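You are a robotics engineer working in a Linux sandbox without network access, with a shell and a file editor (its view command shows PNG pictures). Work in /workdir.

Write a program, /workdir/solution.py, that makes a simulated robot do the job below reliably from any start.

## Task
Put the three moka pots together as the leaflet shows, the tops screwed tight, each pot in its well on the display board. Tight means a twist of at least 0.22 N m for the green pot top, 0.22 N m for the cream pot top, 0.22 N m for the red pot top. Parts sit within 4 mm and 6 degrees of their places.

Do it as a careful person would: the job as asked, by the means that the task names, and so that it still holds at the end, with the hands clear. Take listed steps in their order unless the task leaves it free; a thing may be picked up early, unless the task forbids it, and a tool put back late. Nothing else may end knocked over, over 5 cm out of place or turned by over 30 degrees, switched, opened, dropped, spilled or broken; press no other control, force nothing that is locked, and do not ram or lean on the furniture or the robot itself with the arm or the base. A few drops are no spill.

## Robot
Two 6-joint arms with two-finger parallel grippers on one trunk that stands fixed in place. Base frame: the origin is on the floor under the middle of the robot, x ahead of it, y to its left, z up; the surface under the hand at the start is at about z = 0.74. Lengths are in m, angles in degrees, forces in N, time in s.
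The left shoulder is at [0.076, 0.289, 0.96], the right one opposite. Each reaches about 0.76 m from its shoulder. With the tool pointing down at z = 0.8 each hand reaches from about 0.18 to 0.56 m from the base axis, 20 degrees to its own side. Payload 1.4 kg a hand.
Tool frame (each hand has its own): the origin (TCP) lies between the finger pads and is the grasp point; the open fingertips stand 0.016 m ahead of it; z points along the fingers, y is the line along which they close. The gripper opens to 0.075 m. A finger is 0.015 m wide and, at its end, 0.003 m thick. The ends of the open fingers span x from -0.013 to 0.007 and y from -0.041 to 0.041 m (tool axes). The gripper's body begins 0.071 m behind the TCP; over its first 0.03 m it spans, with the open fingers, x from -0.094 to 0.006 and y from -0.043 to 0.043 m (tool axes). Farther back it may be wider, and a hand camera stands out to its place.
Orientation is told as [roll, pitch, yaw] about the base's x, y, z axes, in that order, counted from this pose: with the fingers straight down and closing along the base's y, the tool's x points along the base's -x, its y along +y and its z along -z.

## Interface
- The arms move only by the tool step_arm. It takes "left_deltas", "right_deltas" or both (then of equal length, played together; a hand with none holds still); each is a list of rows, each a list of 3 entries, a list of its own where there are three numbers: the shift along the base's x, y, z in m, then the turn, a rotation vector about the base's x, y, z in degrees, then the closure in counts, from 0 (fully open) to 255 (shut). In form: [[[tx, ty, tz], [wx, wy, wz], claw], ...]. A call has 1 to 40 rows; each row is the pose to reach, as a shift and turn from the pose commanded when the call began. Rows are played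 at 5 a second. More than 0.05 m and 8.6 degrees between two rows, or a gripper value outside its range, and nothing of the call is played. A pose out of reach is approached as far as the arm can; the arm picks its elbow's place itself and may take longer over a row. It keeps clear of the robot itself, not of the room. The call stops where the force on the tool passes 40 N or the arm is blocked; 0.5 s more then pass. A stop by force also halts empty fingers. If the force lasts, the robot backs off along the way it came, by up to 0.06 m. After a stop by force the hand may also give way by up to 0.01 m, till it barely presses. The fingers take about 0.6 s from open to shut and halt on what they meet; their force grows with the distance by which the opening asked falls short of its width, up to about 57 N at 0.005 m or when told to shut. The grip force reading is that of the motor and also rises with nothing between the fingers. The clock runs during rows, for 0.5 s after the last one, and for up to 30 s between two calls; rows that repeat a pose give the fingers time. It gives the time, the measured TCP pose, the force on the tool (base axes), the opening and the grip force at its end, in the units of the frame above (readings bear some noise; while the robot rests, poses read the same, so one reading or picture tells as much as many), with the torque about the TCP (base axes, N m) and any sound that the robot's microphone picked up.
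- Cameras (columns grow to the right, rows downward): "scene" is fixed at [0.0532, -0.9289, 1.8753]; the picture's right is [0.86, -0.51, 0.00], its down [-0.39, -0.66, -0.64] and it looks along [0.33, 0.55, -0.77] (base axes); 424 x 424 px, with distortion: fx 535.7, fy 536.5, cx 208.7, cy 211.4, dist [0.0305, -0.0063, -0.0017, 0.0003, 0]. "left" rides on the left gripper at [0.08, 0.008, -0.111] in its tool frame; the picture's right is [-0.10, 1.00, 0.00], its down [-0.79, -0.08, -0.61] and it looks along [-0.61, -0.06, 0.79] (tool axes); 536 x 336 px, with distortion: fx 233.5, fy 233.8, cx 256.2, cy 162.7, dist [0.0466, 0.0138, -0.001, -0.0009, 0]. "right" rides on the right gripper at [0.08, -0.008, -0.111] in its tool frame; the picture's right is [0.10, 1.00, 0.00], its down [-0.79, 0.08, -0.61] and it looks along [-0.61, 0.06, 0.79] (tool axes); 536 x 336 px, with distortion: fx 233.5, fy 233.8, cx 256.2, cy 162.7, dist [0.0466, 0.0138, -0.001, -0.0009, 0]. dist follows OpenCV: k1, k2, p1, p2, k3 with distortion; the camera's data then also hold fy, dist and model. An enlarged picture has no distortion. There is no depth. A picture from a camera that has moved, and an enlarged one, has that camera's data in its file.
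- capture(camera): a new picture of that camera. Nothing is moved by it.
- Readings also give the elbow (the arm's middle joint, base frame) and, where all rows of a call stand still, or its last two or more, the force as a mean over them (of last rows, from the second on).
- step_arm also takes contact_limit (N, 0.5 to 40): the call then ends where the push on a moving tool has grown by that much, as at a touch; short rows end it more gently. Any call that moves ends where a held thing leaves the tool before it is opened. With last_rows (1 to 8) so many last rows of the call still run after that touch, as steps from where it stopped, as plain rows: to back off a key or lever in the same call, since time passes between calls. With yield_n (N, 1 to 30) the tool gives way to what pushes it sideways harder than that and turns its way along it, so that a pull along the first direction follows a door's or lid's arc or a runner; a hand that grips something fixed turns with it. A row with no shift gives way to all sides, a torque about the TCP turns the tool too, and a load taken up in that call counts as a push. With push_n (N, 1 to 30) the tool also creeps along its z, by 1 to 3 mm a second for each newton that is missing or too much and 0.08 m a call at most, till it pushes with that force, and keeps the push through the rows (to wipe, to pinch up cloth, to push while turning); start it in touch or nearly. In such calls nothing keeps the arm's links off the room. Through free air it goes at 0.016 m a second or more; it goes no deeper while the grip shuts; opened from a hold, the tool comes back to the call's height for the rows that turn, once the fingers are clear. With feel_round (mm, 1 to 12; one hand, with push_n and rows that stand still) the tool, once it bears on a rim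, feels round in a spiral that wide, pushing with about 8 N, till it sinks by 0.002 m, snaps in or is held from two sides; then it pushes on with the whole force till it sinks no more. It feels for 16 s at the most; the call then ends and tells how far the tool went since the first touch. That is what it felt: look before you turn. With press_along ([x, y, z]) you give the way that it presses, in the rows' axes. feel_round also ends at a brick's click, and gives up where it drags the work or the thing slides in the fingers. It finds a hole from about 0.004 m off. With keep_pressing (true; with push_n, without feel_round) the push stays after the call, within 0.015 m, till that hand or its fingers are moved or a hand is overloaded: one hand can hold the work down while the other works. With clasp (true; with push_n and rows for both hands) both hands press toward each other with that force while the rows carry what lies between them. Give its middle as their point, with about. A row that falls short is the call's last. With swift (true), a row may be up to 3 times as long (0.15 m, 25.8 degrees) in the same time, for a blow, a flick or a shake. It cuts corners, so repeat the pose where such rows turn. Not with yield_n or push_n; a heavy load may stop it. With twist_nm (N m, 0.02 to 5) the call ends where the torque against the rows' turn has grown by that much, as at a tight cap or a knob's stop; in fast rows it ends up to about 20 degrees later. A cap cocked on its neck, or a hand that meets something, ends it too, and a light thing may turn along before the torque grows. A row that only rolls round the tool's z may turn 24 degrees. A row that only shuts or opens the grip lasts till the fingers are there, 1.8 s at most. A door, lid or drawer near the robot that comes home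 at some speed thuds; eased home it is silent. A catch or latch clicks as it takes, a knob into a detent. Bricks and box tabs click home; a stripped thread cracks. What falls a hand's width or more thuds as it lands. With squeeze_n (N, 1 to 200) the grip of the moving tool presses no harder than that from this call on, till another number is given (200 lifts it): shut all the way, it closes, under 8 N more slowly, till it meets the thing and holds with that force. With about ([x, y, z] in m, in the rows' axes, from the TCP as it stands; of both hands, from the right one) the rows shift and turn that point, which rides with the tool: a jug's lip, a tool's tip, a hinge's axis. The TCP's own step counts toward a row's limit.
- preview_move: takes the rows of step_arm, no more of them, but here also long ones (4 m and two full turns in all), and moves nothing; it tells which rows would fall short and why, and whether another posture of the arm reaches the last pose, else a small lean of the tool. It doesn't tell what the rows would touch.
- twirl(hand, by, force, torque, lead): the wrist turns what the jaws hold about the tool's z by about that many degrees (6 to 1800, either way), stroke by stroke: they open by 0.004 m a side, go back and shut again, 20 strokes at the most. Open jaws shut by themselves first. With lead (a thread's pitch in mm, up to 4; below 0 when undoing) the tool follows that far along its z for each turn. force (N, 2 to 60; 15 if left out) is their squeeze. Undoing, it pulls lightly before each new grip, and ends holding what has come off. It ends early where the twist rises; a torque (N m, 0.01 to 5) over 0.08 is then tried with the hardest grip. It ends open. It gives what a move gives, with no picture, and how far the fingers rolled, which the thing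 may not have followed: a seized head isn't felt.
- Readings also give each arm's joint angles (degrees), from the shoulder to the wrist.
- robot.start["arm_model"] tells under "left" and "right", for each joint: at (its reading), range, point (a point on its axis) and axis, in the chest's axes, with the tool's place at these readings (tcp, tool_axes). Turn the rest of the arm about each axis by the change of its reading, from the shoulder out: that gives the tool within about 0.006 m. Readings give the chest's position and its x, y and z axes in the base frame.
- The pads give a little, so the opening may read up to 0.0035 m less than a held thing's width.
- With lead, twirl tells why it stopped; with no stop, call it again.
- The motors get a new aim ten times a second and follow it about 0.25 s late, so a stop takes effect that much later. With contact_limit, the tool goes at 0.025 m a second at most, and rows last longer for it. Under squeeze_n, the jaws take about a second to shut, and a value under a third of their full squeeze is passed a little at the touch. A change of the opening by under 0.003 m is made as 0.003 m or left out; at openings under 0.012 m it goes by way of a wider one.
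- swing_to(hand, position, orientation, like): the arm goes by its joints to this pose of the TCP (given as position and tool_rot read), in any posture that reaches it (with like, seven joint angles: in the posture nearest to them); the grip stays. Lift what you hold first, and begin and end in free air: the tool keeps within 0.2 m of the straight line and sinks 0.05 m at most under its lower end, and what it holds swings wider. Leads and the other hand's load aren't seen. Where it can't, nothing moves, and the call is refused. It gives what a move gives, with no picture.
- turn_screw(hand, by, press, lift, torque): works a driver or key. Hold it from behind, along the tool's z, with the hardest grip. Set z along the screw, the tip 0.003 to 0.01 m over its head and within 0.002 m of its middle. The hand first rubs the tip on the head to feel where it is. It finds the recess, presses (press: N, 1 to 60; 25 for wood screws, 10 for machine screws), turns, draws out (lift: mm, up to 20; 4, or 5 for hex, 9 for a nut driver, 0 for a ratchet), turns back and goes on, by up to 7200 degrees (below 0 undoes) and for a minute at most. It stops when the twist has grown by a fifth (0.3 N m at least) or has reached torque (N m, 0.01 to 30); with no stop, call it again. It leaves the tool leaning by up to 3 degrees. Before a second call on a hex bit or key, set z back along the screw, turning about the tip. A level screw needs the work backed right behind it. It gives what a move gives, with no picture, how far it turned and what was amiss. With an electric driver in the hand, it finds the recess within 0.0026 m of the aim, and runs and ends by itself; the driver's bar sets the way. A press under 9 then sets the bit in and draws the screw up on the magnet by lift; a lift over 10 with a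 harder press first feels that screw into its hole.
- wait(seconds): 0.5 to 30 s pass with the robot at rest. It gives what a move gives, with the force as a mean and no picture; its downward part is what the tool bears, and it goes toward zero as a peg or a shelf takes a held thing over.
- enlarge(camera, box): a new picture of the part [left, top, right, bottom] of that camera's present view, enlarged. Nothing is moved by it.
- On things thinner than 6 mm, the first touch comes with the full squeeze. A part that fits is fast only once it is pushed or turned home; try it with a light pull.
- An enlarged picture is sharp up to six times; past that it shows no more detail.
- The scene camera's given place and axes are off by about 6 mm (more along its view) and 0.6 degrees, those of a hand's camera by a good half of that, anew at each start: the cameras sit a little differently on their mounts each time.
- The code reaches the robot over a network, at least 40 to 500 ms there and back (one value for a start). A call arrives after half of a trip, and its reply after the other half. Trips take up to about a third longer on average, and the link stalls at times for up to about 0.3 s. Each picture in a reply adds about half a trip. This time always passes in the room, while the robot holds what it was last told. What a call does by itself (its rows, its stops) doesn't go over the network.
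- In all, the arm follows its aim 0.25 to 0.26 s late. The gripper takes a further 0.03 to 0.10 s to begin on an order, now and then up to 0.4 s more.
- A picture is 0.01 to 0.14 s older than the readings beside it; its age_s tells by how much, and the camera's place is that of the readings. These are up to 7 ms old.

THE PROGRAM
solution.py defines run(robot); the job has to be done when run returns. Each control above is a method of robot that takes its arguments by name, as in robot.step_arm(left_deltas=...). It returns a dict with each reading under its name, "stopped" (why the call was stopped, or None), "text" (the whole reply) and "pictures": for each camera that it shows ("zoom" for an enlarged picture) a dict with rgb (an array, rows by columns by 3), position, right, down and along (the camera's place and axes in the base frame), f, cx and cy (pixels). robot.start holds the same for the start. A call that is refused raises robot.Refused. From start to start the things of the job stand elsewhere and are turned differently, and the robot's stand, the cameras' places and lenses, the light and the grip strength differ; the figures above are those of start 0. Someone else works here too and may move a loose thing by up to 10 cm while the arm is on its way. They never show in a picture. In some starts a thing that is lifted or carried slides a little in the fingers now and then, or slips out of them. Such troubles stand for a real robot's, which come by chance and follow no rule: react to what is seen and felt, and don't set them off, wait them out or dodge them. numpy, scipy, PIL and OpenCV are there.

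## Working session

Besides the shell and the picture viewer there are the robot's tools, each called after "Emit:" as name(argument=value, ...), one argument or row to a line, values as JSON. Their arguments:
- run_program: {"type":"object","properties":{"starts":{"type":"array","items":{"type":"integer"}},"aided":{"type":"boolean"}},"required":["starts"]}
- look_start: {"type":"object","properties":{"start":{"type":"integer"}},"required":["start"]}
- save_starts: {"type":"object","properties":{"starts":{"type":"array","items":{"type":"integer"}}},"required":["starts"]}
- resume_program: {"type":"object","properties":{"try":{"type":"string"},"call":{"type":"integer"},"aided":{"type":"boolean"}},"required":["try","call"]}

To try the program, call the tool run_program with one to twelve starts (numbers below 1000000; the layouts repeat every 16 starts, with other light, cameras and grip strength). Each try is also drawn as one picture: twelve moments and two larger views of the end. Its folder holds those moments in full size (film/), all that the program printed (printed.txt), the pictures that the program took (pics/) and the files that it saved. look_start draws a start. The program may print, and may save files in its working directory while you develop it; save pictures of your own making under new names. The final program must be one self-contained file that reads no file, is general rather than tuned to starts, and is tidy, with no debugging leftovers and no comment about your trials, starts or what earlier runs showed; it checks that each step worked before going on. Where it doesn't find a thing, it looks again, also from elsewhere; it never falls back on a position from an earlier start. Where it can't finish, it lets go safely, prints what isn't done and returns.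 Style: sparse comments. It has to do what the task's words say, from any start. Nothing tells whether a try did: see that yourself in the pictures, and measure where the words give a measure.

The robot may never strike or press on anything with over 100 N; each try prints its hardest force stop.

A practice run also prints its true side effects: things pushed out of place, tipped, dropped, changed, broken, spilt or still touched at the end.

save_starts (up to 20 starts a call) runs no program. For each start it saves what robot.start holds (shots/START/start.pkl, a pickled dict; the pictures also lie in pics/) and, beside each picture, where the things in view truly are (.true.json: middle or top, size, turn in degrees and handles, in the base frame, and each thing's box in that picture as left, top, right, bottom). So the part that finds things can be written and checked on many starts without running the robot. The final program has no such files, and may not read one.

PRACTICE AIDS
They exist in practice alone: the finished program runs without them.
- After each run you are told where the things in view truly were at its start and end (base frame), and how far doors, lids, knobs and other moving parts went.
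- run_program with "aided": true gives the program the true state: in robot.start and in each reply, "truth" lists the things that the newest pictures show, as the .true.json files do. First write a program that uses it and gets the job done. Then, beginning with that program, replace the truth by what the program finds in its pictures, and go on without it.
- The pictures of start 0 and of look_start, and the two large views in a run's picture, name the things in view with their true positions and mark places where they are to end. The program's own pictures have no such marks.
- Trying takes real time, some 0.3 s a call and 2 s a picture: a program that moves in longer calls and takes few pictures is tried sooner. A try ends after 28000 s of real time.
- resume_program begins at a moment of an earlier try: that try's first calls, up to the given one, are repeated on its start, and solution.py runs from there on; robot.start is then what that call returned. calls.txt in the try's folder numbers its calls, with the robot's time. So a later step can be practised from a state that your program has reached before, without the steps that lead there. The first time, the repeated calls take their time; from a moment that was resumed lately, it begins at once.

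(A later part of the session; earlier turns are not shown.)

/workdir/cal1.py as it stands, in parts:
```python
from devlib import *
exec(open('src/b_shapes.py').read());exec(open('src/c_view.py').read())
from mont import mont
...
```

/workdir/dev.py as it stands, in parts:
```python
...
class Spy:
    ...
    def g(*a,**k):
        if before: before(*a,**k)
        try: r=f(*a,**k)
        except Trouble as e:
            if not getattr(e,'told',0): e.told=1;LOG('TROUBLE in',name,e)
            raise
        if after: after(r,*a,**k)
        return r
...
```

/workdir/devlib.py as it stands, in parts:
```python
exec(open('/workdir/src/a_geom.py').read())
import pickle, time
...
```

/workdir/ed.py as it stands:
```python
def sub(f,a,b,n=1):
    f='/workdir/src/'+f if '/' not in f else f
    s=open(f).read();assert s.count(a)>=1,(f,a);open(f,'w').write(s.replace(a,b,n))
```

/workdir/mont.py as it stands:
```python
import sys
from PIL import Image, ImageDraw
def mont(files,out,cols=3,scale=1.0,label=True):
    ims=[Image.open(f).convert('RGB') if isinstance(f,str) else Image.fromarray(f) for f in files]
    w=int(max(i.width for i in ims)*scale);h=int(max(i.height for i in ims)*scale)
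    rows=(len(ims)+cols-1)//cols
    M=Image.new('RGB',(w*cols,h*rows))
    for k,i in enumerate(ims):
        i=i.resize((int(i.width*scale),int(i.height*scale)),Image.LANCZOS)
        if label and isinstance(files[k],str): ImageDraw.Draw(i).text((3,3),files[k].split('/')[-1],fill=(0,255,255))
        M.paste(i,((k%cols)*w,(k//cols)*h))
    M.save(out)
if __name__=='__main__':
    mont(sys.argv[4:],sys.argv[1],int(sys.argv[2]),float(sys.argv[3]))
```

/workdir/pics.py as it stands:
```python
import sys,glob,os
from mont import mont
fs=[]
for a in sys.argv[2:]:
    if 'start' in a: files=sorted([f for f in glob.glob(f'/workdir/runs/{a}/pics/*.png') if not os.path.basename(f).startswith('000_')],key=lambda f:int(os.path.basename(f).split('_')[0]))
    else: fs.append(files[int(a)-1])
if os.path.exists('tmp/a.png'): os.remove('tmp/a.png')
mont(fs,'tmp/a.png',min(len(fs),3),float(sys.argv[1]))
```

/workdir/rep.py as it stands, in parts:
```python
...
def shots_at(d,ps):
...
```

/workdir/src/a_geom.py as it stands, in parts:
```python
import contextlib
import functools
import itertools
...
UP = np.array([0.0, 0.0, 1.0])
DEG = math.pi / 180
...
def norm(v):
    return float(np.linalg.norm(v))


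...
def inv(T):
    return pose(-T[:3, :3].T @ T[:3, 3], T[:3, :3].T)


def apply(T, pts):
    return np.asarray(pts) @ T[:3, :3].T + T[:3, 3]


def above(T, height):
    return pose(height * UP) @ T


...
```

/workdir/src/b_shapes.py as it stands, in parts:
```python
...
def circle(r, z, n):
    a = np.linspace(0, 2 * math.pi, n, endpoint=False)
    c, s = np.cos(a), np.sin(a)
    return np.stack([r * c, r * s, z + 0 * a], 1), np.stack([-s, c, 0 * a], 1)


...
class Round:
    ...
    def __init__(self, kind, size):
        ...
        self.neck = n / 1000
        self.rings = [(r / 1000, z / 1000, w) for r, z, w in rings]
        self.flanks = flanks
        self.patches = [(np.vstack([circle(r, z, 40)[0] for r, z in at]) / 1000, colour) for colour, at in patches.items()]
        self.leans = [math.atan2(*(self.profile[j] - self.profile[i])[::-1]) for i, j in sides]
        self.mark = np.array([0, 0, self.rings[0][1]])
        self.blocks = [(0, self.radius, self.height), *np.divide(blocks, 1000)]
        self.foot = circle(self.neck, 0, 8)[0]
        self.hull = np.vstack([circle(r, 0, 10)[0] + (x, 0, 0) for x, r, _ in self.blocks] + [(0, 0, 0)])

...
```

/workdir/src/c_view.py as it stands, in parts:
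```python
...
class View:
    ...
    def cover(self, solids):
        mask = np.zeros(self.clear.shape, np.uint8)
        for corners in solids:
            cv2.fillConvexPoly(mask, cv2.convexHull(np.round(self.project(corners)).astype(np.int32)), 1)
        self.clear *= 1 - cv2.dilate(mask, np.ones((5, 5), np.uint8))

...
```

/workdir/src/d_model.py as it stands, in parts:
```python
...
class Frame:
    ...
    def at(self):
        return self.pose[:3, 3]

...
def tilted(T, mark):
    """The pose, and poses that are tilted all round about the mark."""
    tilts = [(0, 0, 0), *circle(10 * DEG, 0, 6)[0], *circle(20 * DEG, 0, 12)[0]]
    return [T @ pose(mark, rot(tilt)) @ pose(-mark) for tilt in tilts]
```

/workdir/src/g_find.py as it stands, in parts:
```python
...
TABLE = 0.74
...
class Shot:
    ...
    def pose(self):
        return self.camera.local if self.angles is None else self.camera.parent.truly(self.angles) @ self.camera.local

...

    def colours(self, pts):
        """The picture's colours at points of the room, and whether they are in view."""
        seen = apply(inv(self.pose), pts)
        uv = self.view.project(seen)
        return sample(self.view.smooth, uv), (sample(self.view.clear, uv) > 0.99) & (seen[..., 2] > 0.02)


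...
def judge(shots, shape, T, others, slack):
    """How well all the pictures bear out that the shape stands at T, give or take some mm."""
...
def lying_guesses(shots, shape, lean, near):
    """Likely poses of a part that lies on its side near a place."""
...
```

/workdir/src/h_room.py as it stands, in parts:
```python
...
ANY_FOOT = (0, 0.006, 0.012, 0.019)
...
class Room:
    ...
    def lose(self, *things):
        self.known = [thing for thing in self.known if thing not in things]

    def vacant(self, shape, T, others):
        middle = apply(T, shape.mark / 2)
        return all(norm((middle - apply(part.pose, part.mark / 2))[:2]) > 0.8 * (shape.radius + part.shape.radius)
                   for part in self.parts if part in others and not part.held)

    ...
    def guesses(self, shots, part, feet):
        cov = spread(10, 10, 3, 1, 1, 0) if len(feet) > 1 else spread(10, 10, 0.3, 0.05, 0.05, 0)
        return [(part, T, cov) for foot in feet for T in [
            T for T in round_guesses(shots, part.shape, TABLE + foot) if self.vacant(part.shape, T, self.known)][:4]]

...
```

Emit:
run_program(
  starts=[58,59,60,61,62,63],
  aided=true,
)

```text
start 58: the program ran to its end; ended at 554 s after 266 calls; force stops 0; side effects: none; picture: runs/024_start58/film.png
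truly, at the start (base frame, m): beech display board middle [0.316, -0.137, 0.749], turned 93.0 degrees; small boiler middle [0.475, 0.18, 0.766], turned 158.0 degrees; small coffee funnel middle [0.53, -0.127, 0.768], turned -83.0 degrees; small filter plate middle [0.436, 0.022, 0.762], turned -83.0 degrees; green pot lid middle [0.427, -0.495, 0.754], turned -40.0 degrees; medium boiler middle [0.67, 0.159, 0.77], turned 126.0 degrees; medium coffee funnel middle [0.509, 0.032, 0.772], turned -83.0 degrees; medium filter plate middle [0.446, -0.057, 0.762], turned -83.0 degrees; cream pot lid middle [0.325, 0.319, 0.754], turned -42.0 degrees; large boiler middle [0.282, 0.183, 0.774], turned 113.0 degrees; large coffee funnel middle [0.519, -0.048, 0.776], turned -83.0 degrees; large filter plate middle [0.456, -0.136, 0.762], turned -83.0 degrees; red pot lid middle [0.449, 0.329, 0.754], turned -178.0 degrees; green pot top middle [0.483, -0.307, 0.773], turned -171.0 degrees; cream pot top middle [0.307, -0.388, 0.777], turned -174.0 degrees; red pot top middle [0.575, -0.464, 0.781], turned -75.0 degrees
truly, at the end (base frame, m): beech display board middle [0.316, -0.137, 0.749], turned 93.0 degrees; small boiler middle [0.316, -0.271, 0.778], turned 117.0 degrees; small coffee funnel middle [0.316, -0.271, 0.783], turned -89.0 degrees; small filter plate middle [0.436, 0.022, 0.762], turned -83.0 degrees; green pot lid middle [0.427, -0.495, 0.754], turned -40.0 degrees; medium boiler middle [0.31, -0.143, 0.782], turned 87.0 degrees; medium coffee funnel middle [0.407, -0.026, 0.759], turned -65.0 degrees; medium filter plate middle [0.451, -0.019, 0.754], turned -74.0 degrees; cream pot lid middle [0.325, 0.319, 0.754], turned -42.0 degrees; large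 coffee funnel middle [0.476, -0.073, 0.765], turned -76.0 degrees; large filter plate middle [0.455, -0.141, 0.762], turned -81.0 degrees; red pot lid middle [0.449, 0.329, 0.754], turned -178.0 degrees; green pot top middle [0.483, -0.307, 0.773], turned -171.0 degrees; cream pot top middle [0.307, -0.388, 0.777], turned -174.0 degrees; red pot top middle [0.575, -0.464, 0.781], turned -75.0 degrees
large funnel: let fall on purpose
medium funnel: let fall on purpose
medium funnel: the fingers missed the medium funnel
small funnel: let fall on purpose
not done: large plate, medium plate, small plate, red top, cream top, green top, red lid, cream lid, green lid

start 59: the program ran to its end; ended at 407 s after 220 calls; force stops 0; side effects: none; picture: runs/024_start59/film.png
truly, at the start (base frame, m): beech display board middle [0.337, -0.049, 0.749], turned -85.0 degrees; small boiler middle [0.507, 0.229, 0.766], turned -8.0 degrees; small coffee funnel middle [0.559, -0.157, 0.768], turned -89.0 degrees; small filter plate middle [0.484, 0.003, 0.762], turned -89.0 degrees; green pot lid middle [0.482, -0.472, 0.754], turned 108.0 degrees; medium boiler middle [0.387, 0.238, 0.77], turned -82.0 degrees; medium coffee funnel middle [0.558, 0.003, 0.772], turned -89.0 degrees; medium filter plate middle [0.485, -0.077, 0.762], turned -89.0 degrees; cream pot lid middle [0.285, 0.294, 0.754], turned -115.0 degrees; large boiler middle [0.486, 0.127, 0.774], turned -102.0 degrees; large coffee funnel middle [0.559, -0.077, 0.776], turned -89.0 degrees; large filter plate middle [0.485, -0.157, 0.762], turned -89.0 degrees; red pot lid middle [0.51, 0.394, 0.754], turned 125.0 degrees; green pot top middle [0.499, -0.261, 0.773], turned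 -15.0 degrees; cream pot top middle [0.307, -0.333, 0.777], turned 147.0 degrees; red pot top middle [0.555, -0.351, 0.781], turned 1.0 degrees
truly, at the end (base frame, m): beech display board middle [0.337, -0.049, 0.749], turned -85.0 degrees; small boiler middle [0.329, 0.086, 0.778], turned -37.0 degrees; small coffee funnel middle [0.43, -0.055, 0.754], turned -177.0 degrees; small filter plate middle [0.486, 0.006, 0.762], turned -94.0 degrees; green pot lid middle [0.482, -0.472, 0.754], turned 108.0 degrees; medium boiler middle [0.342, -0.043, 0.782], turned -122.0 degrees; medium coffee funnel middle [0.579, 0.003, 0.765], turned -92.0 degrees; medium filter plate middle [0.485, -0.077, 0.762], turned -89.0 degrees; cream pot lid middle [0.285, 0.294, 0.754], turned -115.0 degrees; large boiler middle [0.355, -0.178, 0.786], turned -136.0 degrees; large coffee funnel middle [0.355, -0.178, 0.791], turned -45.0 degrees; large filter plate middle [0.485, -0.157, 0.762], turned -89.0 degrees; red pot lid middle [0.51, 0.394, 0.754], turned 125.0 degrees; green pot top middle [0.499, -0.261, 0.773], turned -15.0 degrees; cream pot top middle [0.307, -0.333, 0.777], turned 147.0 degrees; red pot top middle [0.555, -0.351, 0.781], turned 1.0 degrees
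large funnel: let fall on purpose
medium funnel: let fall on purpose
medium funnel: the fingers missed the medium funnel
medium funnel: the fingers missed the medium funnel
small funnel: let fall on purpose
not done: medium funnel, large plate, medium plate, small plate, red top, cream top, green top, red lid, cream lid, green lid

start 60: the program ran to its end; ended at 463 s after 237 calls; force stops 0; side effects: none; picture: runs/024_start60/film.png
truly, at the start (base frame, m): beech display board middle [0.249, 0.039, 0.749], turned -88.0 degrees; small boiler middle [0.595, 0.347, 0.766], turned -159.0 degrees; small coffee funnel middle [0.505, 0.03, 0.762], turned 1.0 degrees; small filter plate middle [0.388, 0.115, 0.762], turned -80.0 degrees; green pot lid middle [0.328, -0.33, 0.754], turned 0.0 degrees; medium boiler middle [0.261, 0.323, 0.77], turned -170.0 degrees; medium coffee funnel middle [0.461, 0.128, 0.772], turned -80.0 degrees; medium filter plate middle [0.401, 0.036, 0.762], turned -80.0 degrees; cream pot lid middle [0.27, 0.434, 0.754], turned 111.0 degrees; large boiler middle [0.373, 0.311, 0.774], turned -78.0 degrees; large coffee funnel middle [0.484, 0.223, 0.77], turned 174.0 degrees; large filter plate middle [0.415, -0.043, 0.762], turned -80.0 degrees; red pot lid middle [0.47, 0.509, 0.754], turned 8.0 degrees; green pot top middle [0.484, -0.19, 0.773], turned 0.0 degrees; cream pot top middle [0.301, -0.217, 0.777], turned 7.0 degrees; red pot top middle [0.546, -0.322, 0.781], turned -59.0 degrees
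truly, at the end (base frame, m): beech display board middle [0.249, 0.039, 0.749], turned -88.0 degrees; small boiler middle [0.248, 0.174, 0.778], turned 132.0 degrees; small coffee funnel middle [0.248, 0.174, 0.783], turned -5.0 degrees; small filter plate middle [0.388, 0.115, 0.762], turned -80.0 degrees; green pot lid middle [0.328, -0.33, 0.754], turned 0.0 degrees; medium boiler middle [0.254, 0.043, 0.782], turned 170.0 degrees; medium coffee funnel middle [0.367, 0.091, 0.772], turned -80.0 degrees; medium filter plate middle [0.401, 0.036, 0.762], turned -80.0 degrees; cream pot lid middle [0.27, 0.434, 0.754], turned 111.0 degrees; large boiler middle [0.258, -0.091, 0.786], turned -144.0 degrees; large coffee funnel middle [0.259, -0.091, 0.791], turned 178.0 degrees; large filter plate middle [0.415, -0.043, 0.762], turned -80.0 degrees; red pot lid middle [0.47, 0.509, 0.754], turned 8.0 degrees; green pot top middle [0.484, -0.19, 0.773], turned 0.0 degrees; cream pot top middle [0.301, -0.217, 0.777], turned 7.0 degrees; red pot top middle [0.546, -0.322, 0.781], turned -59.0 degrees
large funnel: let fall on purpose
medium funnel: let fall on purpose
small funnel: let fall on purpose
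not done: large plate, medium plate, small plate, red top, cream top, green top, red lid, cream lid, green lid

start 61: the program ran to its end; ended at 379 s after 224 calls; force stops 0; side effects: none; picture: runs/024_start61/film.png
truly, at the start (base frame, m): beech display board middle [0.304, -0.13, 0.749], turned -92.0 degrees; small boiler middle [0.555, 0.16, 0.766], turned 80.0 degrees; small coffee funnel middle [0.516, -0.172, 0.768], turned -95.0 degrees; small filter plate middle [0.455, -0.007, 0.762], turned -95.0 degrees; green pot lid middle [0.309, -0.518, 0.754], turned -84.0 degrees; medium boiler middle [0.302, 0.351, 0.77], turned 175.0 degrees; medium coffee funnel middle [0.568, -0.015, 0.766], turned 95.0 degrees; medium filter plate middle [0.448, -0.087, 0.762], turned -95.0 degrees; cream pot lid middle [0.3, 0.158, 0.754], turned 82.0 degrees; large boiler middle [0.43, 0.16, 0.774], turned 80.0 degrees; large coffee funnel middle [0.522, -0.093, 0.776], turned -95.0 degrees; large filter plate middle [0.442, -0.167, 0.762], turned -95.0 degrees; red pot lid middle [0.46, 0.355, 0.754], turned 143.0 degrees; green pot top middle [0.509, -0.321, 0.773], turned 10.0 degrees; cream pot top middle [0.291, -0.391, 0.777], turned 7.0 degrees; red pot top middle [0.558, -0.452, 0.781], turned -26.0 degrees
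truly, at the end (base frame, m): beech display board middle [0.304, -0.13, 0.749], turned -92.0 degrees; small boiler middle [0.313, 0.004, 0.778], turned 47.0 degrees; small coffee funnel middle [0.395, -0.113, 0.754], turned -85.0 degrees; small filter plate middle [0.455, -0.007, 0.762], turned -95.0 degrees; green pot lid middle [0.309, -0.518, 0.754], turned -84.0 degrees; medium boiler middle [0.309, -0.126, 0.782], turned -147.0 degrees; medium coffee funnel middle [0.309, -0.126, 0.787], turned -151.0 degrees; medium filter plate middle [0.437, -0.087, 0.762], turned -84.0 degrees; large boiler middle [0.305, -0.261, 0.786], turned 34.0 degrees; large coffee funnel middle [0.305, -0.26, 0.791], turned -18.0 degrees; large filter plate middle [0.442, -0.167, 0.762], turned -95.0 degrees; red pot lid middle [0.46, 0.355, 0.754], turned 143.0 degrees; green pot top middle [0.509, -0.321, 0.773], turned 10.0 degrees; cream pot top middle [0.291, -0.391, 0.777], turned 7.0 degrees; red pot top middle [0.558, -0.452, 0.781], turned -26.0 degrees
large funnel: let fall on purpose
medium funnel: let fall on purpose
small funnel: let fall on purpose
small funnel: no way was found to take the small funnel
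small funnel: no way was found to take the small funnel
not done: small funnel, large plate, medium plate, small plate, red top, cream top, green top, red lid, cream lid, green lid

start 62: the program ran to its end; ended at 392 s after 225 calls; force stops 0; side effects: none; picture: runs/024_start62/film.png
truly, at the start (base frame, m): beech display board middle [0.334, 0.032, 0.749], turned -87.0 degrees; small boiler middle [0.613, 0.284, 0.766], turned 103.0 degrees; small coffee funnel middle [0.516, -0.372, 0.762], turned 166.0 degrees; small filter plate middle [0.461, 0.11, 0.762], turned -90.0 degrees; green pot lid middle [0.271, -0.387, 0.754], turned -79.0 degrees; medium boiler middle [0.474, 0.481, 0.77], turned -16.0 degrees; medium coffee funnel middle [0.564, 0.13, 0.766], turned -149.0 degrees; medium filter plate middle [0.461, 0.03, 0.762], turned -90.0 degrees; cream pot lid middle [0.255, 0.34, 0.754], turned 97.0 degrees; large boiler middle [0.364, 0.325, 0.774], turned 76.0 degrees; large coffee funnel middle [0.504, 0.256, 0.77], turned -176.0 degrees; large filter plate middle [0.461, -0.05, 0.762], turned -90.0 degrees; red pot lid middle [0.309, 0.546, 0.754], turned -135.0 degrees; green pot top middle [0.526, -0.245, 0.773], turned 72.0 degrees; cream pot top middle [0.253, -0.255, 0.777], turned -93.0 degrees; red pot top middle [0.386, -0.242, 0.781], turned 7.0 degrees
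truly, at the end (base frame, m): beech display board middle [0.334, 0.032, 0.749], turned -87.0 degrees; small boiler middle [0.331, 0.167, 0.778], turned 83.0 degrees; small coffee funnel middle [0.331, 0.168, 0.783], turned -41.0 degrees; small filter plate middle [0.461, 0.11, 0.762], turned -90.0 degrees; green pot lid middle [0.271, -0.387, 0.754], turned -79.0 degrees; medium boiler middle [0.338, 0.037, 0.782], turned -82.0 degrees; medium coffee funnel middle [0.45, 0.084, 0.772], turned -152.0 degrees; medium filter plate middle [0.461, 0.03, 0.762], turned -90.0 degrees; cream pot lid middle [0.255, 0.34, 0.754], turned 97.0 degrees; large boiler middle [0.346, -0.098, 0.786], turned -93.0 degrees; large coffee funnel middle [0.345, -0.098, 0.791], turned 173.0 degrees; large filter plate middle [0.461, -0.05, 0.762], turned -90.0 degrees; red pot lid middle [0.309, 0.546, 0.754], turned -135.0 degrees; green pot top middle [0.526, -0.245, 0.773], turned 73.0 degrees; cream pot top middle [0.253, -0.255, 0.777], turned -93.0 degrees; red pot top middle [0.386, -0.242, 0.781], turned 7.0 degrees
large funnel: let fall on purpose
medium funnel: let fall on purpose
small funnel: let fall on purpose
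not done: large plate, medium plate, small plate, red top, cream top, green top, red lid, cream lid, green lid

start 63: the program ran to its end; ended at 455 s after 219 calls; force stops 0; side effects: none; picture: runs/024_start63/film.png
truly, at the start (base frame, m): beech display board middle [0.346, 0.034, 0.749], turned -88.0 degrees; small boiler middle [0.552, 0.227, 0.766], turned -169.0 degrees; small coffee funnel middle [0.55, -0.044, 0.768], turned -95.0 degrees; small filter plate middle [0.49, 0.121, 0.762], turned -95.0 degrees; green pot lid middle [0.456, -0.385, 0.754], turned -158.0 degrees; medium boiler middle [0.339, 0.324, 0.77], turned -23.0 degrees; medium coffee funnel middle [0.564, 0.115, 0.772], turned -95.0 degrees; medium filter plate middle [0.484, 0.042, 0.762], turned -95.0 degrees; cream pot lid middle [0.313, 0.488, 0.754], turned 21.0 degrees; large boiler middle [0.451, 0.312, 0.774], turned 7.0 degrees; large coffee funnel middle [0.557, 0.035, 0.776], turned -95.0 degrees; large filter plate middle [0.477, -0.038, 0.762], turned -95.0 degrees; red pot lid middle [0.62, 0.44, 0.754], turned 138.0 degrees; green pot top middle [0.397, -0.231, 0.773], turned -179.0 degrees; cream pot top middle [0.288, -0.323, 0.777], turned -177.0 degrees; red pot top middle [0.577, -0.287, 0.781], turned 177.0 degrees
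truly, at the end (base frame, m): beech display board middle [0.346, 0.034, 0.749], turned -88.0 degrees; small boiler middle [0.349, 0.17, 0.778], turned -79.0 degrees; small coffee funnel middle [0.438, 0.077, 0.754], turned -12.0 degrees; small filter plate middle [0.49, 0.121, 0.762], turned -95.0 degrees; green pot lid middle [0.456, -0.385, 0.754], turned -158.0 degrees; medium boiler middle [0.351, 0.04, 0.782], turned -70.0 degrees; medium coffee funnel middle [0.516, 0.099, 0.772], turned -96.0 degrees; medium filter plate middle [0.485, 0.041, 0.762], turned -95.0 degrees; cream pot lid middle [0.313, 0.488, 0.754], turned 21.0 degrees; large boiler middle [0.355, -0.094, 0.786], turned -48.0 degrees; large coffee funnel middle [0.354, -0.094, 0.791], turned -126.0 degrees; large filter plate middle [0.477, -0.038, 0.762], turned -95.0 degrees; red pot lid middle [0.62, 0.44, 0.754], turned 138.0 degrees; green pot top middle [0.397, -0.231, 0.773], turned -179.0 degrees; cream pot top middle [0.288, -0.323, 0.777], turned -177.0 degrees; red pot top middle [0.577, -0.287, 0.781], turned 177.0 degrees
large funnel: let fall on purpose
medium funnel: let fall on purpose
small funnel: let fall on purpose
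not done: large plate, medium plate, small plate, red top, cream top, green top, red lid, cream lid, green lid
```

```bash
cd /workdir; for f in runs/024*/log.txt; do echo == $f; sed -n '/DROP/,$p' $f | grep "DROP\|retrieve\|PICK\|TROUBLE\|put \|SEATED\|END\|STIR\|press" | grep -v purpose | sed 's/  */ /g' | cut -c1-135; done
```

```text
== runs/024_start58/log.txt
#123 p46 t245 EVENT DROP large funnel [475.3 -14.9 783.6]
#134 p50 t257 retrieve True large funnel [ 307.8 12.9 762.8] tilt 3.3 | err [-164.2 50.9 16.8] tilt 0 yaw -83
#134 p50 t257 PICK medium funnel left tilt 20 yaw -28 cost 22
#147 p52 t313 EVENT DROP medium funnel [432.7 -14.7 788.5]
#159 p56 t333 retrieve True medium funnel [ 319.2 -123.4 764.2] tilt 8.5 | err [-87.8 -97.4 48.2] tilt 69 yaw -65
#159 p56 t333 NOT SEATED medium funnel [-2.7 -2. 1.7] 8.5 base medium boiler [ 315.5 -120.3 752.8] tilt 0.3 yaw -38 | err [ 4.5 20.7 0.
#159 p56 t333 EVENT press home
#172 p59 t388 NOT SEATED medium funnel [-3.3 -4.3 3.2] 15.3 base medium boiler [ 315.5 -119.8 752.7] tilt 0.6 yaw -38 | err [ 4.5 21.2 
#172 p59 t388 EVENT press home
#182 p61 t405 NOT SEATED medium funnel [-1.8 -5.4 2.7] 2.1 base medium boiler [ 315.9 -119.5 752.6] tilt 0.7 yaw -38 | err [ 4.9 21.5 0
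#185 p62 t410 NOT SEATED medium funnel [-1.1 -3.1 2.2] 2.1 base medium boiler [ 316. -119.5 752.6] tilt 0.7 yaw -38 | err [ 5. 21.5 0.6
#185 p62 t410 PICK medium funnel right tilt 0 yaw 35 cost 2
#193 p64 t432 TROUBLE in hold the fingers missed the medium funnel
#195 p64 t435 NOT SEATED medium funnel [-0.8 -3.2 2.4] 1.2 base medium boiler [ 315.9 -119.5 752.5] tilt 0.7 yaw -38 | err [ 5.9 23.5 0
#195 p64 t435 EVENT press home
#205 p66 t450 NOT SEATED medium funnel [ 0. -5.4 2.1] 3.2 base medium boiler [ 315.5 -119.4 752.4] tilt 0.5 yaw -38 | err [ 5.5 23.6 0.
#208 p67 t454 NOT SEATED medium funnel [ 2.3 -2.5 1.1] 3.7 base medium boiler [ 315.5 -119.6 752.4] tilt 0.5 yaw -38 | err [ 5.5 23.4 0
#208 p67 t454 EVENT press home
#218 p69 t472 NOT SEATED medium funnel [-0.4 -5.5 2.6] 2.1 base medium boiler [ 315.7 -118.8 752.3] tilt 0.4 yaw -38 | err [ 5.7 24.2 0
#221 p70 t477 PICK small funnel right tilt 15 yaw 13 cost 16
#232 p72 t498 EVENT DROP small funnel [ 401.6 -196.8 785.3]
#243 p76 t510 retrieve True small funnel [ 401.6 -196.6 743.9] tilt 0.9 | err [ 7.6 24.4 3.9] tilt 0 yaw -83
#243 p76 t510 PICK small funnel right tilt 0 yaw 7 cost 2
#252 p78 t532 put None yaw 1
#266 p82 t553 END cpu 310 ['small plate [117.9 294.1 -44.4] tilt 0 yaw -176', 'green top [175.8 -33.2 -54. ] tilt 0 yaw -264', 'green l
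== runs/024_start59/log.txt
#120 p46 t194 EVENT DROP large funnel [ 452.2 -131.3 785.4]
#131 p50 t204 retrieve True large funnel [ 450.5 -131.5 739.8] tilt 0.1 | err [ 6.5 1.5 -0.2] tilt 0 yaw -90
#131 p50 t204 PICK large funnel right tilt 0 yaw -27 cost 5
#140 p52 t224 put None yaw 12
#153 p56 t241 PICK medium funnel left tilt 30 yaw -30 cost 34
#164 p58 t260 EVENT DROP medium funnel [ 556.3 4.2 782. ]
#175 p62 t269 retrieve True medium funnel [465.7 -44.2 748.9] tilt 0.4 | err [-113.3 -47.2 13.9] tilt 88 yaw -92
#175 p62 t269 PICK medium funnel right tilt 0 yaw -78 cost 14
#184 p64 t325 TROUBLE in hold the fingers missed the medium funnel
#186 p64 t328 PICK medium funnel right tilt 0 yaw -81 cost 16
#194 p66 t345 TROUBLE in hold the fingers missed the medium funnel
#196 p66 t348 PICK small funnel right tilt 20 yaw 16 cost 25
#208 p68 t365 EVENT DROP small funnel [459.5 -44.8 783.9]
#219 p72 t374 retrieve True small funnel [ 335.5 86.4 760.5] tilt 2.9 | err [-94.5 141.4 42.5] tilt 61 yaw -177
#220 p72 t407 END cpu 298 ['small funnel [ 99.8 -140.9 -43.2] tilt 61 yaw -92', 'small plate [155.8 -79.9 -44.4] tilt 0 yaw -9', 'green
== runs/024_start60/log.txt
#119 p46 t227 EVENT DROP large funnel [ 340.9 31. 788. ]
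#130 p50 t240 retrieve True large funnel [ 341.9 31.5 739.6] tilt 0.2 | err [-2.1 1.5 -0.4] tilt 0 yaw 174
#130 p50 t240 PICK large funnel right tilt 0 yaw 40 cost 5
#140 p52 t269 put None yaw 47
#152 p56 t288 PICK medium funnel left tilt 0 yaw -33 cost 1
#165 p58 t313 EVENT DROP medium funnel [ 363.6 92.4 786.7]
#176 p62 t326 retrieve True medium funnel [ 246.1 45.9 763.5] tilt 6.6 | err [-120.9 -45.1 17.5] tilt 0 yaw -80
#176 p62 t326 NOT SEATED medium funnel [-1.1 3.8 2. ] 6.7 base medium boiler [ 251. 45.2 751.9] tilt 0.5 yaw -20 | err [-3. 2.2 -0.1] t
#176 p62 t326 EVENT press home
#191 p65 t380 PICK small funnel left tilt 0 yaw -141 cost 18
#204 p67 t405 EVENT DROP small funnel [ 436.1 71.1 786.1]
#215 p71 t419 retrieve True small funnel [ 437.2 70.6 746.4] tilt 0.6 | err [-1.8 1.6 0.4] tilt 0 yaw -2
#215 p71 t419 PICK small funnel left tilt 0 yaw -41 cost 3
#224 p73 t441 put None yaw -44
#237 p77 t463 END cpu 219 ['small plate [138.7 -59.1 -44.4] tilt 0 yaw 8', 'green top [ 223.7 -364.1 -54. ] tilt 0 yaw 88', 'green lid 
== runs/024_start61/log.txt
#119 p46 t187 EVENT DROP large funnel [ 493.2 -105.2 783.4]
#130 p50 t198 retrieve True large funnel [ 493.4 -102.8 746.1] tilt 0.2 | err [ 0.4 5.2 0.1] tilt 0 yaw -94
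#130 p50 t198 PICK large funnel right tilt 0 yaw -66 cost 10
#139 p52 t216 put None yaw 11
#151 p56 t231 PICK medium funnel right tilt 30 yaw 30 cost 31
#163 p58 t246 EVENT DROP medium funnel [495.1 -39.9 783.1]
#174 p62 t254 retrieve True medium funnel [495.7 -41.2 745.9] tilt 0.4 | err [ 0.7 4.8 -0.1] tilt 1 yaw 94
#174 p62 t254 PICK medium funnel right tilt 0 yaw -79 cost 15
#183 p64 t296 put None yaw 36
#196 p68 t312 PICK small funnel right tilt 5 yaw 16 cost 8
#208 p70 t326 EVENT DROP small funnel [428.9 -90.1 787.8]
#219 p74 t335 retrieve True small funnel [408.7 -93.8 743. ] tilt 61.3 | err [ 13.7 19.2 26. ] tilt 61 yaw -85
#219 p74 t335 TROUBLE in taking no way was found to take the small funnel
#221 p74 t368 TROUBLE in taking no way was found to take the small funnel
#224 p74 t379 END cpu 294 ['small funnel [ 81.3 -117.7 -44.2] tilt 61 yaw 7', 'small plate [141.3 -11.7 -44.4] tilt 0 yaw -3', 'green t
== runs/024_start62/log.txt
#118 p43 t183 EVENT DROP large funnel [ 421.7 74.2 786.6]
#129 p47 t192 retrieve True large funnel [ 422.4 76.5 739.5] tilt 0.4 | err [ 2.4 3.5 -0.5] tilt 0 yaw -176
#129 p47 t192 PICK large funnel right tilt 20 yaw 46 cost 21
#139 p49 t219 put None yaw 36
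#152 p53 t234 PICK medium funnel left tilt 20 yaw -18 cost 21
#165 p55 t255 EVENT DROP medium funnel [ 449.2 86.3 786.2]
#176 p59 t264 retrieve True medium funnel [ 337.8 41. 761.2] tilt 2.1 | err [-112.2 -43. 15.2] tilt 0 yaw -152
#176 p59 t264 PICK small funnel right tilt 25 yaw -8 cost 28
#189 p61 t312 EVENT DROP small funnel [ 479.9 -262.6 786.9]
#200 p65 t321 retrieve True small funnel [ 409. -274. 743.9] tilt 61.4 | err [-14. 17. 23.9] tilt 61 yaw -140
#200 p65 t321 PICK small funnel right tilt 60 yaw -46 cost 81
#209 p67 t364 put None yaw 60
#225 p71 t392 END cpu 288 ['small plate [129.1 -57.1 -44.4] tilt 0 yaw -3', 'green top [ 190.9 -422.6 -54. ] tilt 0 yaw 160', 'green li
== runs/024_start63/log.txt
#114 p43 t208 EVENT DROP large funnel [ 544.6 31. 780.8]
#125 p47 t219 retrieve True large funnel [ 548.3 29.4 755. ] tilt 0.1 | err [-1.7 -2.6 -5. ] tilt 0 yaw -95
#125 p47 t219 PICK large funnel left tilt 25 yaw -29 cost 30
#134 p49 t261 put None yaw -54
#147 p53 t280 PICK medium funnel left tilt 20 yaw -20 cost 23
#159 p55 t298 EVENT DROP medium funnel [ 510. 98.7 783.4]
#170 p59 t310 retrieve True medium funnel [ 349.9 46.1 763.2] tilt 8.3 | err [-166.1 -52.9 17.2] tilt 0 yaw -96
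#170 p59 t310 NOT SEATED medium funnel [-4.2 -0.2 1.4] 8.1 base medium boiler [ 346.3 40. 752. ] tilt 0.4 yaw -47 | err [-4.7 0. 0. ] t
#170 p59 t310 EVENT press home
#180 p61 t353 PICK small funnel right tilt 25 yaw 28 cost 32
#193 p63 t379 EVENT DROP small funnel [ 444.6 61.2 786.9]
#205 p67 t398 retrieve True small funnel [ 342.8 177.9 765. ] tilt 9.9 | err [-95.2 100.9 48. ] tilt 61 yaw -12
#205 p67 t398 NOT SEATED small funnel [ 1.6 0.8 2.9] 9.6 base small boiler [ 343.4 169. 752.2] tilt 0.5 yaw 94 | err [-5.6 -1. 0.2] til
#205 p67 t398 EVENT press home
#219 p70 t455 END cpu 343 ['small funnel [ 91.7 -92.1 -44.2] tilt 61 yaw 76', 'small plate [143.7 -48.1 -44.4] tilt 0 yaw -7', 'green t
```

```bash
cd /workdir && for s in 58 60 63; do echo == $s; sed -n '/DROP medium/,$p' runs/024_start$s/log.txt | grep " see .*funnel" | grep -v slid | awk '{printf "%s:%s:%s ", $2,$5,$7}'; echo; done; sed -n '/DROP medium/,/PICK small/p' runs/024_start59/log.txt | sed 's/  */ /g' | cut -c1-150 | grep -v creep;  python pics.py 1 024_start59 59 60 61 62 63 64
```

```text
== 58
p57:0.48:medium p58:0.50:medium p59:0.50:medium p60:0.50:medium p61:0.63:medium p62:0.48:medium p63:0.45:medium p64:0.46:medium p65:0.54:medium p66:0.63:medium p67:0.44:medium p68:0.51:medium p69:0.64:medium p70:0.49:medium p71:0.81:small p72:0.88:small p77:0.65:small p78:0.82:small p82:0.68:small 
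== 60
p63:0.44:medium p64:0.49:medium p65:0.51:medium p66:0.74:small p67:0.89:small p72:0.67:small p73:0.85:small p77:0.72:small 
== 63
p60:0.47:medium p61:0.58:medium p62:0.83:small p63:0.87:small p68:0.41:small p69:0.39:small p70:0.47:small 
#164 p58 t260 EVENT DROP medium funnel [ 556.3 4.2 782. ]
#166 p58 t262 TROUBLE in mount let fall on purpose
#166 p58 t262 RECOVER
#167 p58 t263 FIND [ 557.8 2.7 740. ]
#175 p62 t269 retrieve True medium funnel [465.7 -44.2 748.9] tilt 0.4 | err [-113.3 -47.2 13.9] tilt 88 yaw -92
#175 p62 t269 PICK medium funnel right tilt 0 yaw -78 cost 14
#178 p63 t307 see 0.47 1.00 medium funnel [479.4 -50.2 748.5] tilt 6.1 | err [-99.6 -53.2 13.5] tilt 88 yaw -92 
#181 p64 t315 see 0.51 1.00 medium funnel [485.2 -60.6 744.5] tilt 0.3 | err [-93.8 -63.6 9.5] tilt 88 yaw -92 
#184 p64 t325 TROUBLE in hold the fingers missed the medium funnel
#184 p64 t325 RECOVER
#186 p64 t328 PICK medium funnel right tilt 0 yaw -81 cost 16
#188 p65 t330 see 0.55 1.00 medium funnel [489.3 -64.7 747.9] tilt 6.6 | err [-89.7 -67.7 12.9] tilt 88 yaw -92 
#191 p66 t335 see 0.50 1.00 medium funnel [485.9 -59.5 740.2] tilt 4.4 | err [-93.1 -62.5 5.2] tilt 88 yaw -92 
#194 p66 t345 TROUBLE in hold the fingers missed the medium funnel
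#194 p66 t345 RECOVER
#196 p66 t348 PICK small funnel right tilt 20 yaw 16 cost 25
```

View /workdir/tmp/a.png

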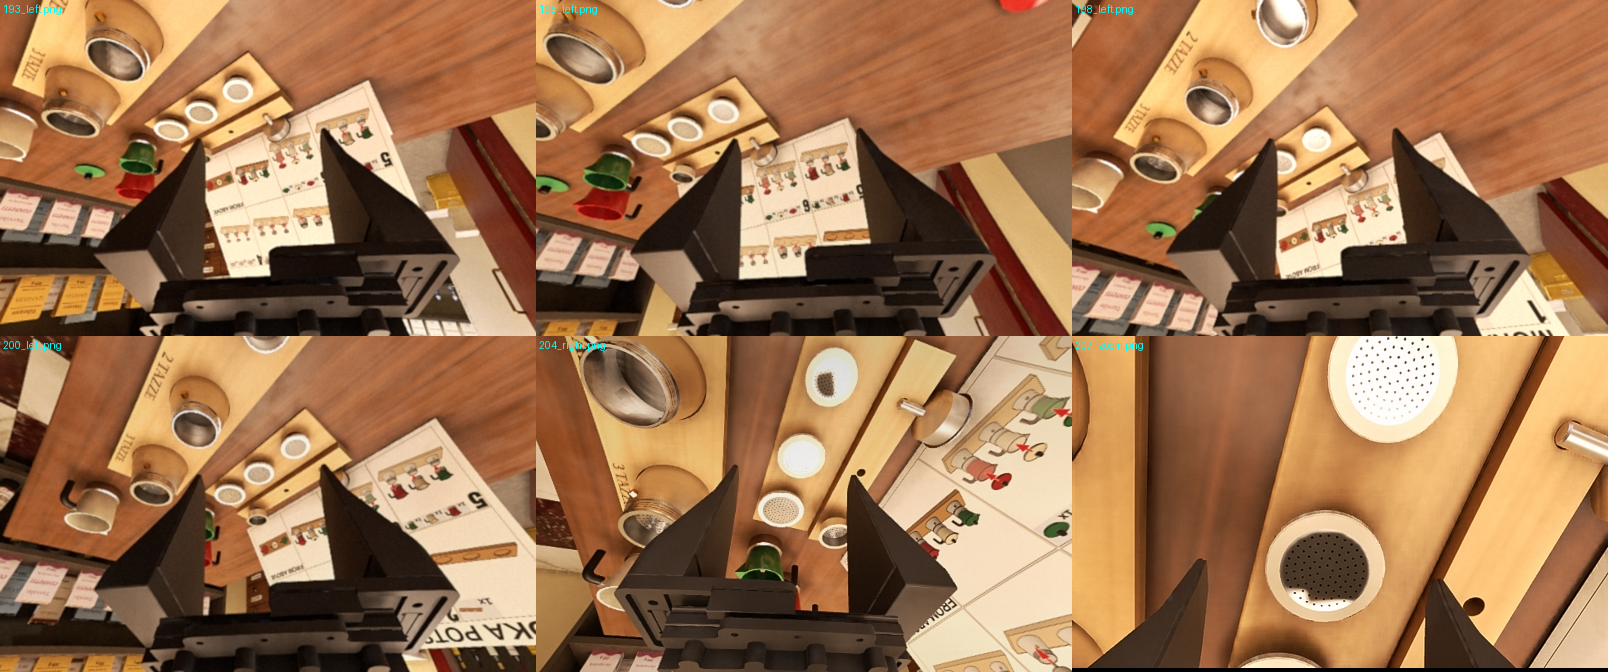

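```bash
cd /workdir && cat > tmp/e.py <<'E'
from ed import sub
sub('a_geom.py','import functools','import copy\nimport functools')
sub('c_view.py','self.clear *= 1 - cv2.dilate(mask, np.ones((5, 5), np.uint8))','self.clear = self.clear * (1 - cv2.dilate(mask, np.ones((5, 5), np.uint8)))')
sub('b_shapes.py','''        self.hull = np''','''        self.skin = np.vstack([circle(r, z, 16)[0] for r, z in self.profile])
        self.hull = np''')
sub('g_find.py','''    def colours(self, pts):''','''    def without(self, parts):
        """The same picture with these parts masked."""
        shot = copy.copy(self)
        shot.view = copy.copy(self.view)
        skins = [apply(inv(self.pose) @ part.pose, part.shape.skin) for part in parts]
        shot.view.cover([skin for skin in skins if skin[:, 2].min() > 0.02])
        return shot

    def colours(self, pts):''')
E
PYTHONPATH=. python tmp/e.py; cat > t15.py <<'E'
from rep import *
for d,p,lost in [('024_start58',50,2),('024_start58',56,1),('024_start59',62,1),('024_start59',72,0),('024_start60',62,1),('024_start61',74,0),('024_start62',59,1),('024_start63',59,1),('024_start63',67,0),('022_start43',53,2)][int(sys.argv[1])::2]:
    room,shots,tr=shots_at(d,range(p-3,p+1));out=[]
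    for pot in room.pots:
        f,b=pot['funnel'],pot['boiler'];t=tr[f.shape.name];there=norm(np.array(t['centre'][:2])-b.at[:2])<.01
        others=[o for o in room.known if o not in (f,b)];S=b.pose@pose((b.shape.height+.0012-f.shape.height)*UP)
        out.append('%s f %.2f best %.2f b %.2f'%('IN ' if there else 'out',judge(shots,f.shape,S,others+[b],2),max(judge(shots,f.shape,above(T,f.shape.neck*norm(T[:2,2])),others+[b],2) for T in tilted(S,f.mark)),judge(shots,b.shape,b.pose,others,2)))
    f=room.pots[lost]['funnel'];room.lose(f);t=tr[f.shape.name];free=[s.without([x for x in room.parts if x in room.known]) for s in shots]
    G=[g[1] for g in room.guesses(free,f,ANY_FOOT)]
    for lean,foot in itertools.product(f.shape.leans,(0,.018)): G+=[T for T in lying_guesses(free,f.shape,lean,(*t['centre'][:2],TABLE+foot)) if room.vacant(f.shape,T,room.known)][:8]
    sc=sorted([(judge(free,f.shape,T,room.known,2),norm(apply(T,f.mark/2)-t['centre'])*1e3,math.acos(T[2,2])/DEG) for T in G])[::-1]
    print(d,p,' | '.join(out),'\n    true tilt',t['tilt'],['%.2f d%.0f t%.0f'%s for s in sc[:4]],'far',['%.2f d%.0f t%.0f'%s for s in sc if s[1]>30][:1],flush=True)
E
export OMP_NUM_THREADS=1 OPENBLAS_NUM_THREADS=1; python t15.py 0 > tmp/o0 2>&1 & python t15.py 1 > tmp/o1 2>&1; wait; cat tmp/o0 tmp/o1
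```

```text
024_start58 50 out f 0.00 best 0.00 b 0.00 | out f 0.33 best 0.42 b 0.50 | out f 0.50 best 0.50 b 0.58 
    true tilt 0 ['0.38 d38 t82', '0.33 d45 t82', '0.33 d61 t82', '0.31 d50 t60'] far ['0.38 d38 t82']
024_start59 62 out f 0.44 best 0.45 b 0.50 | out f 0.47 best 0.47 b 0.57 | IN  f 0.60 best 0.60 b 0.46 
    true tilt 88 ['0.37 d4 t81', '0.31 d10 t81', '0.31 d133 t81', '0.30 d48 t81'] far ['0.31 d133 t81']
024_start60 62 out f 0.49 best 0.49 b 0.52 | out f 0.48 best 0.48 b 0.56 | IN  f 0.60 best 0.60 b 0.43 
    true tilt 0 ['0.28 d52 t61', '0.28 d60 t61', '0.28 d15 t81', '0.27 d60 t61'] far ['0.28 d52 t61']
024_start62 59 out f 0.43 best 0.44 b 0.47 | out f 0.45 best 0.45 b 0.54 | IN  f 0.59 best 0.59 b 0.45 
    true tilt 0 ['0.44 d28 t61', '0.38 d40 t61', '0.37 d42 t61', '0.31 d41 t61'] far ['0.38 d40 t61']
024_start63 67 out f 0.40 best 0.42 b 0.44 | out f 0.45 best 0.46 b 0.54 | IN  f 0.60 best 0.60 b 0.44 
    true tilt 61 ['0.41 d4 t62', '0.38 d22 t62', '0.37 d5 t62', '0.37 d6 t62'] far ['0.31 d30 t0']
024_start58 56 out f 0.00 best 0.00 b 0.20 | out f 0.42 best 0.43 b 0.51 | out f 0.50 best 0.50 b 0.56 
    true tilt 69 ['0.40 d6 t61', '0.38 d6 t61', '0.38 d83 t61', '0.35 d61 t81'] far ['0.38 d83 t61']
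024_start59 72 out f 0.44 best 0.44 b 0.48 | out f 0.44 best 0.45 b 0.59 | IN  f 0.61 best 0.61 b 0.44 
    true tilt 61 ['0.43 d0 t62', '0.37 d4 t62', '0.36 d170 t79', '0.36 d153 t79'] far ['0.36 d170 t79']
024_start61 74 out f 0.44 best 0.46 b 0.49 | IN  f 0.64 best 0.64 b 0.46 | IN  f 0.48 best 0.48 b 0.34 
    true tilt 61 ['0.54 d3 t62', '0.49 d5 t62', '0.46 d6 t62', '0.42 d21 t62'] far ['0.34 d61 t79']
024_start63 59 out f 0.34 best 0.40 b 0.45 | out f 0.46 best 0.48 b 0.56 | IN  f 0.60 best 0.60 b 0.43 
    true tilt 0 ['0.38 d30 t81', '0.37 d26 t61', '0.37 d26 t61', '0.36 d33 t81'] far ['0.38 d30 t81']
022_start43 53 out f 0.42 best 0.42 b 0.41 | out f 0.44 best 0.44 b 0.48 | IN  f 0.65 best 0.65 b 0.49 
    true tilt 0 ['0.27 d112 t60', '0.27 d99 t82', '0.27 d116 t60', '0.27 d109 t60'] far ['0.27 d112 t60']
```

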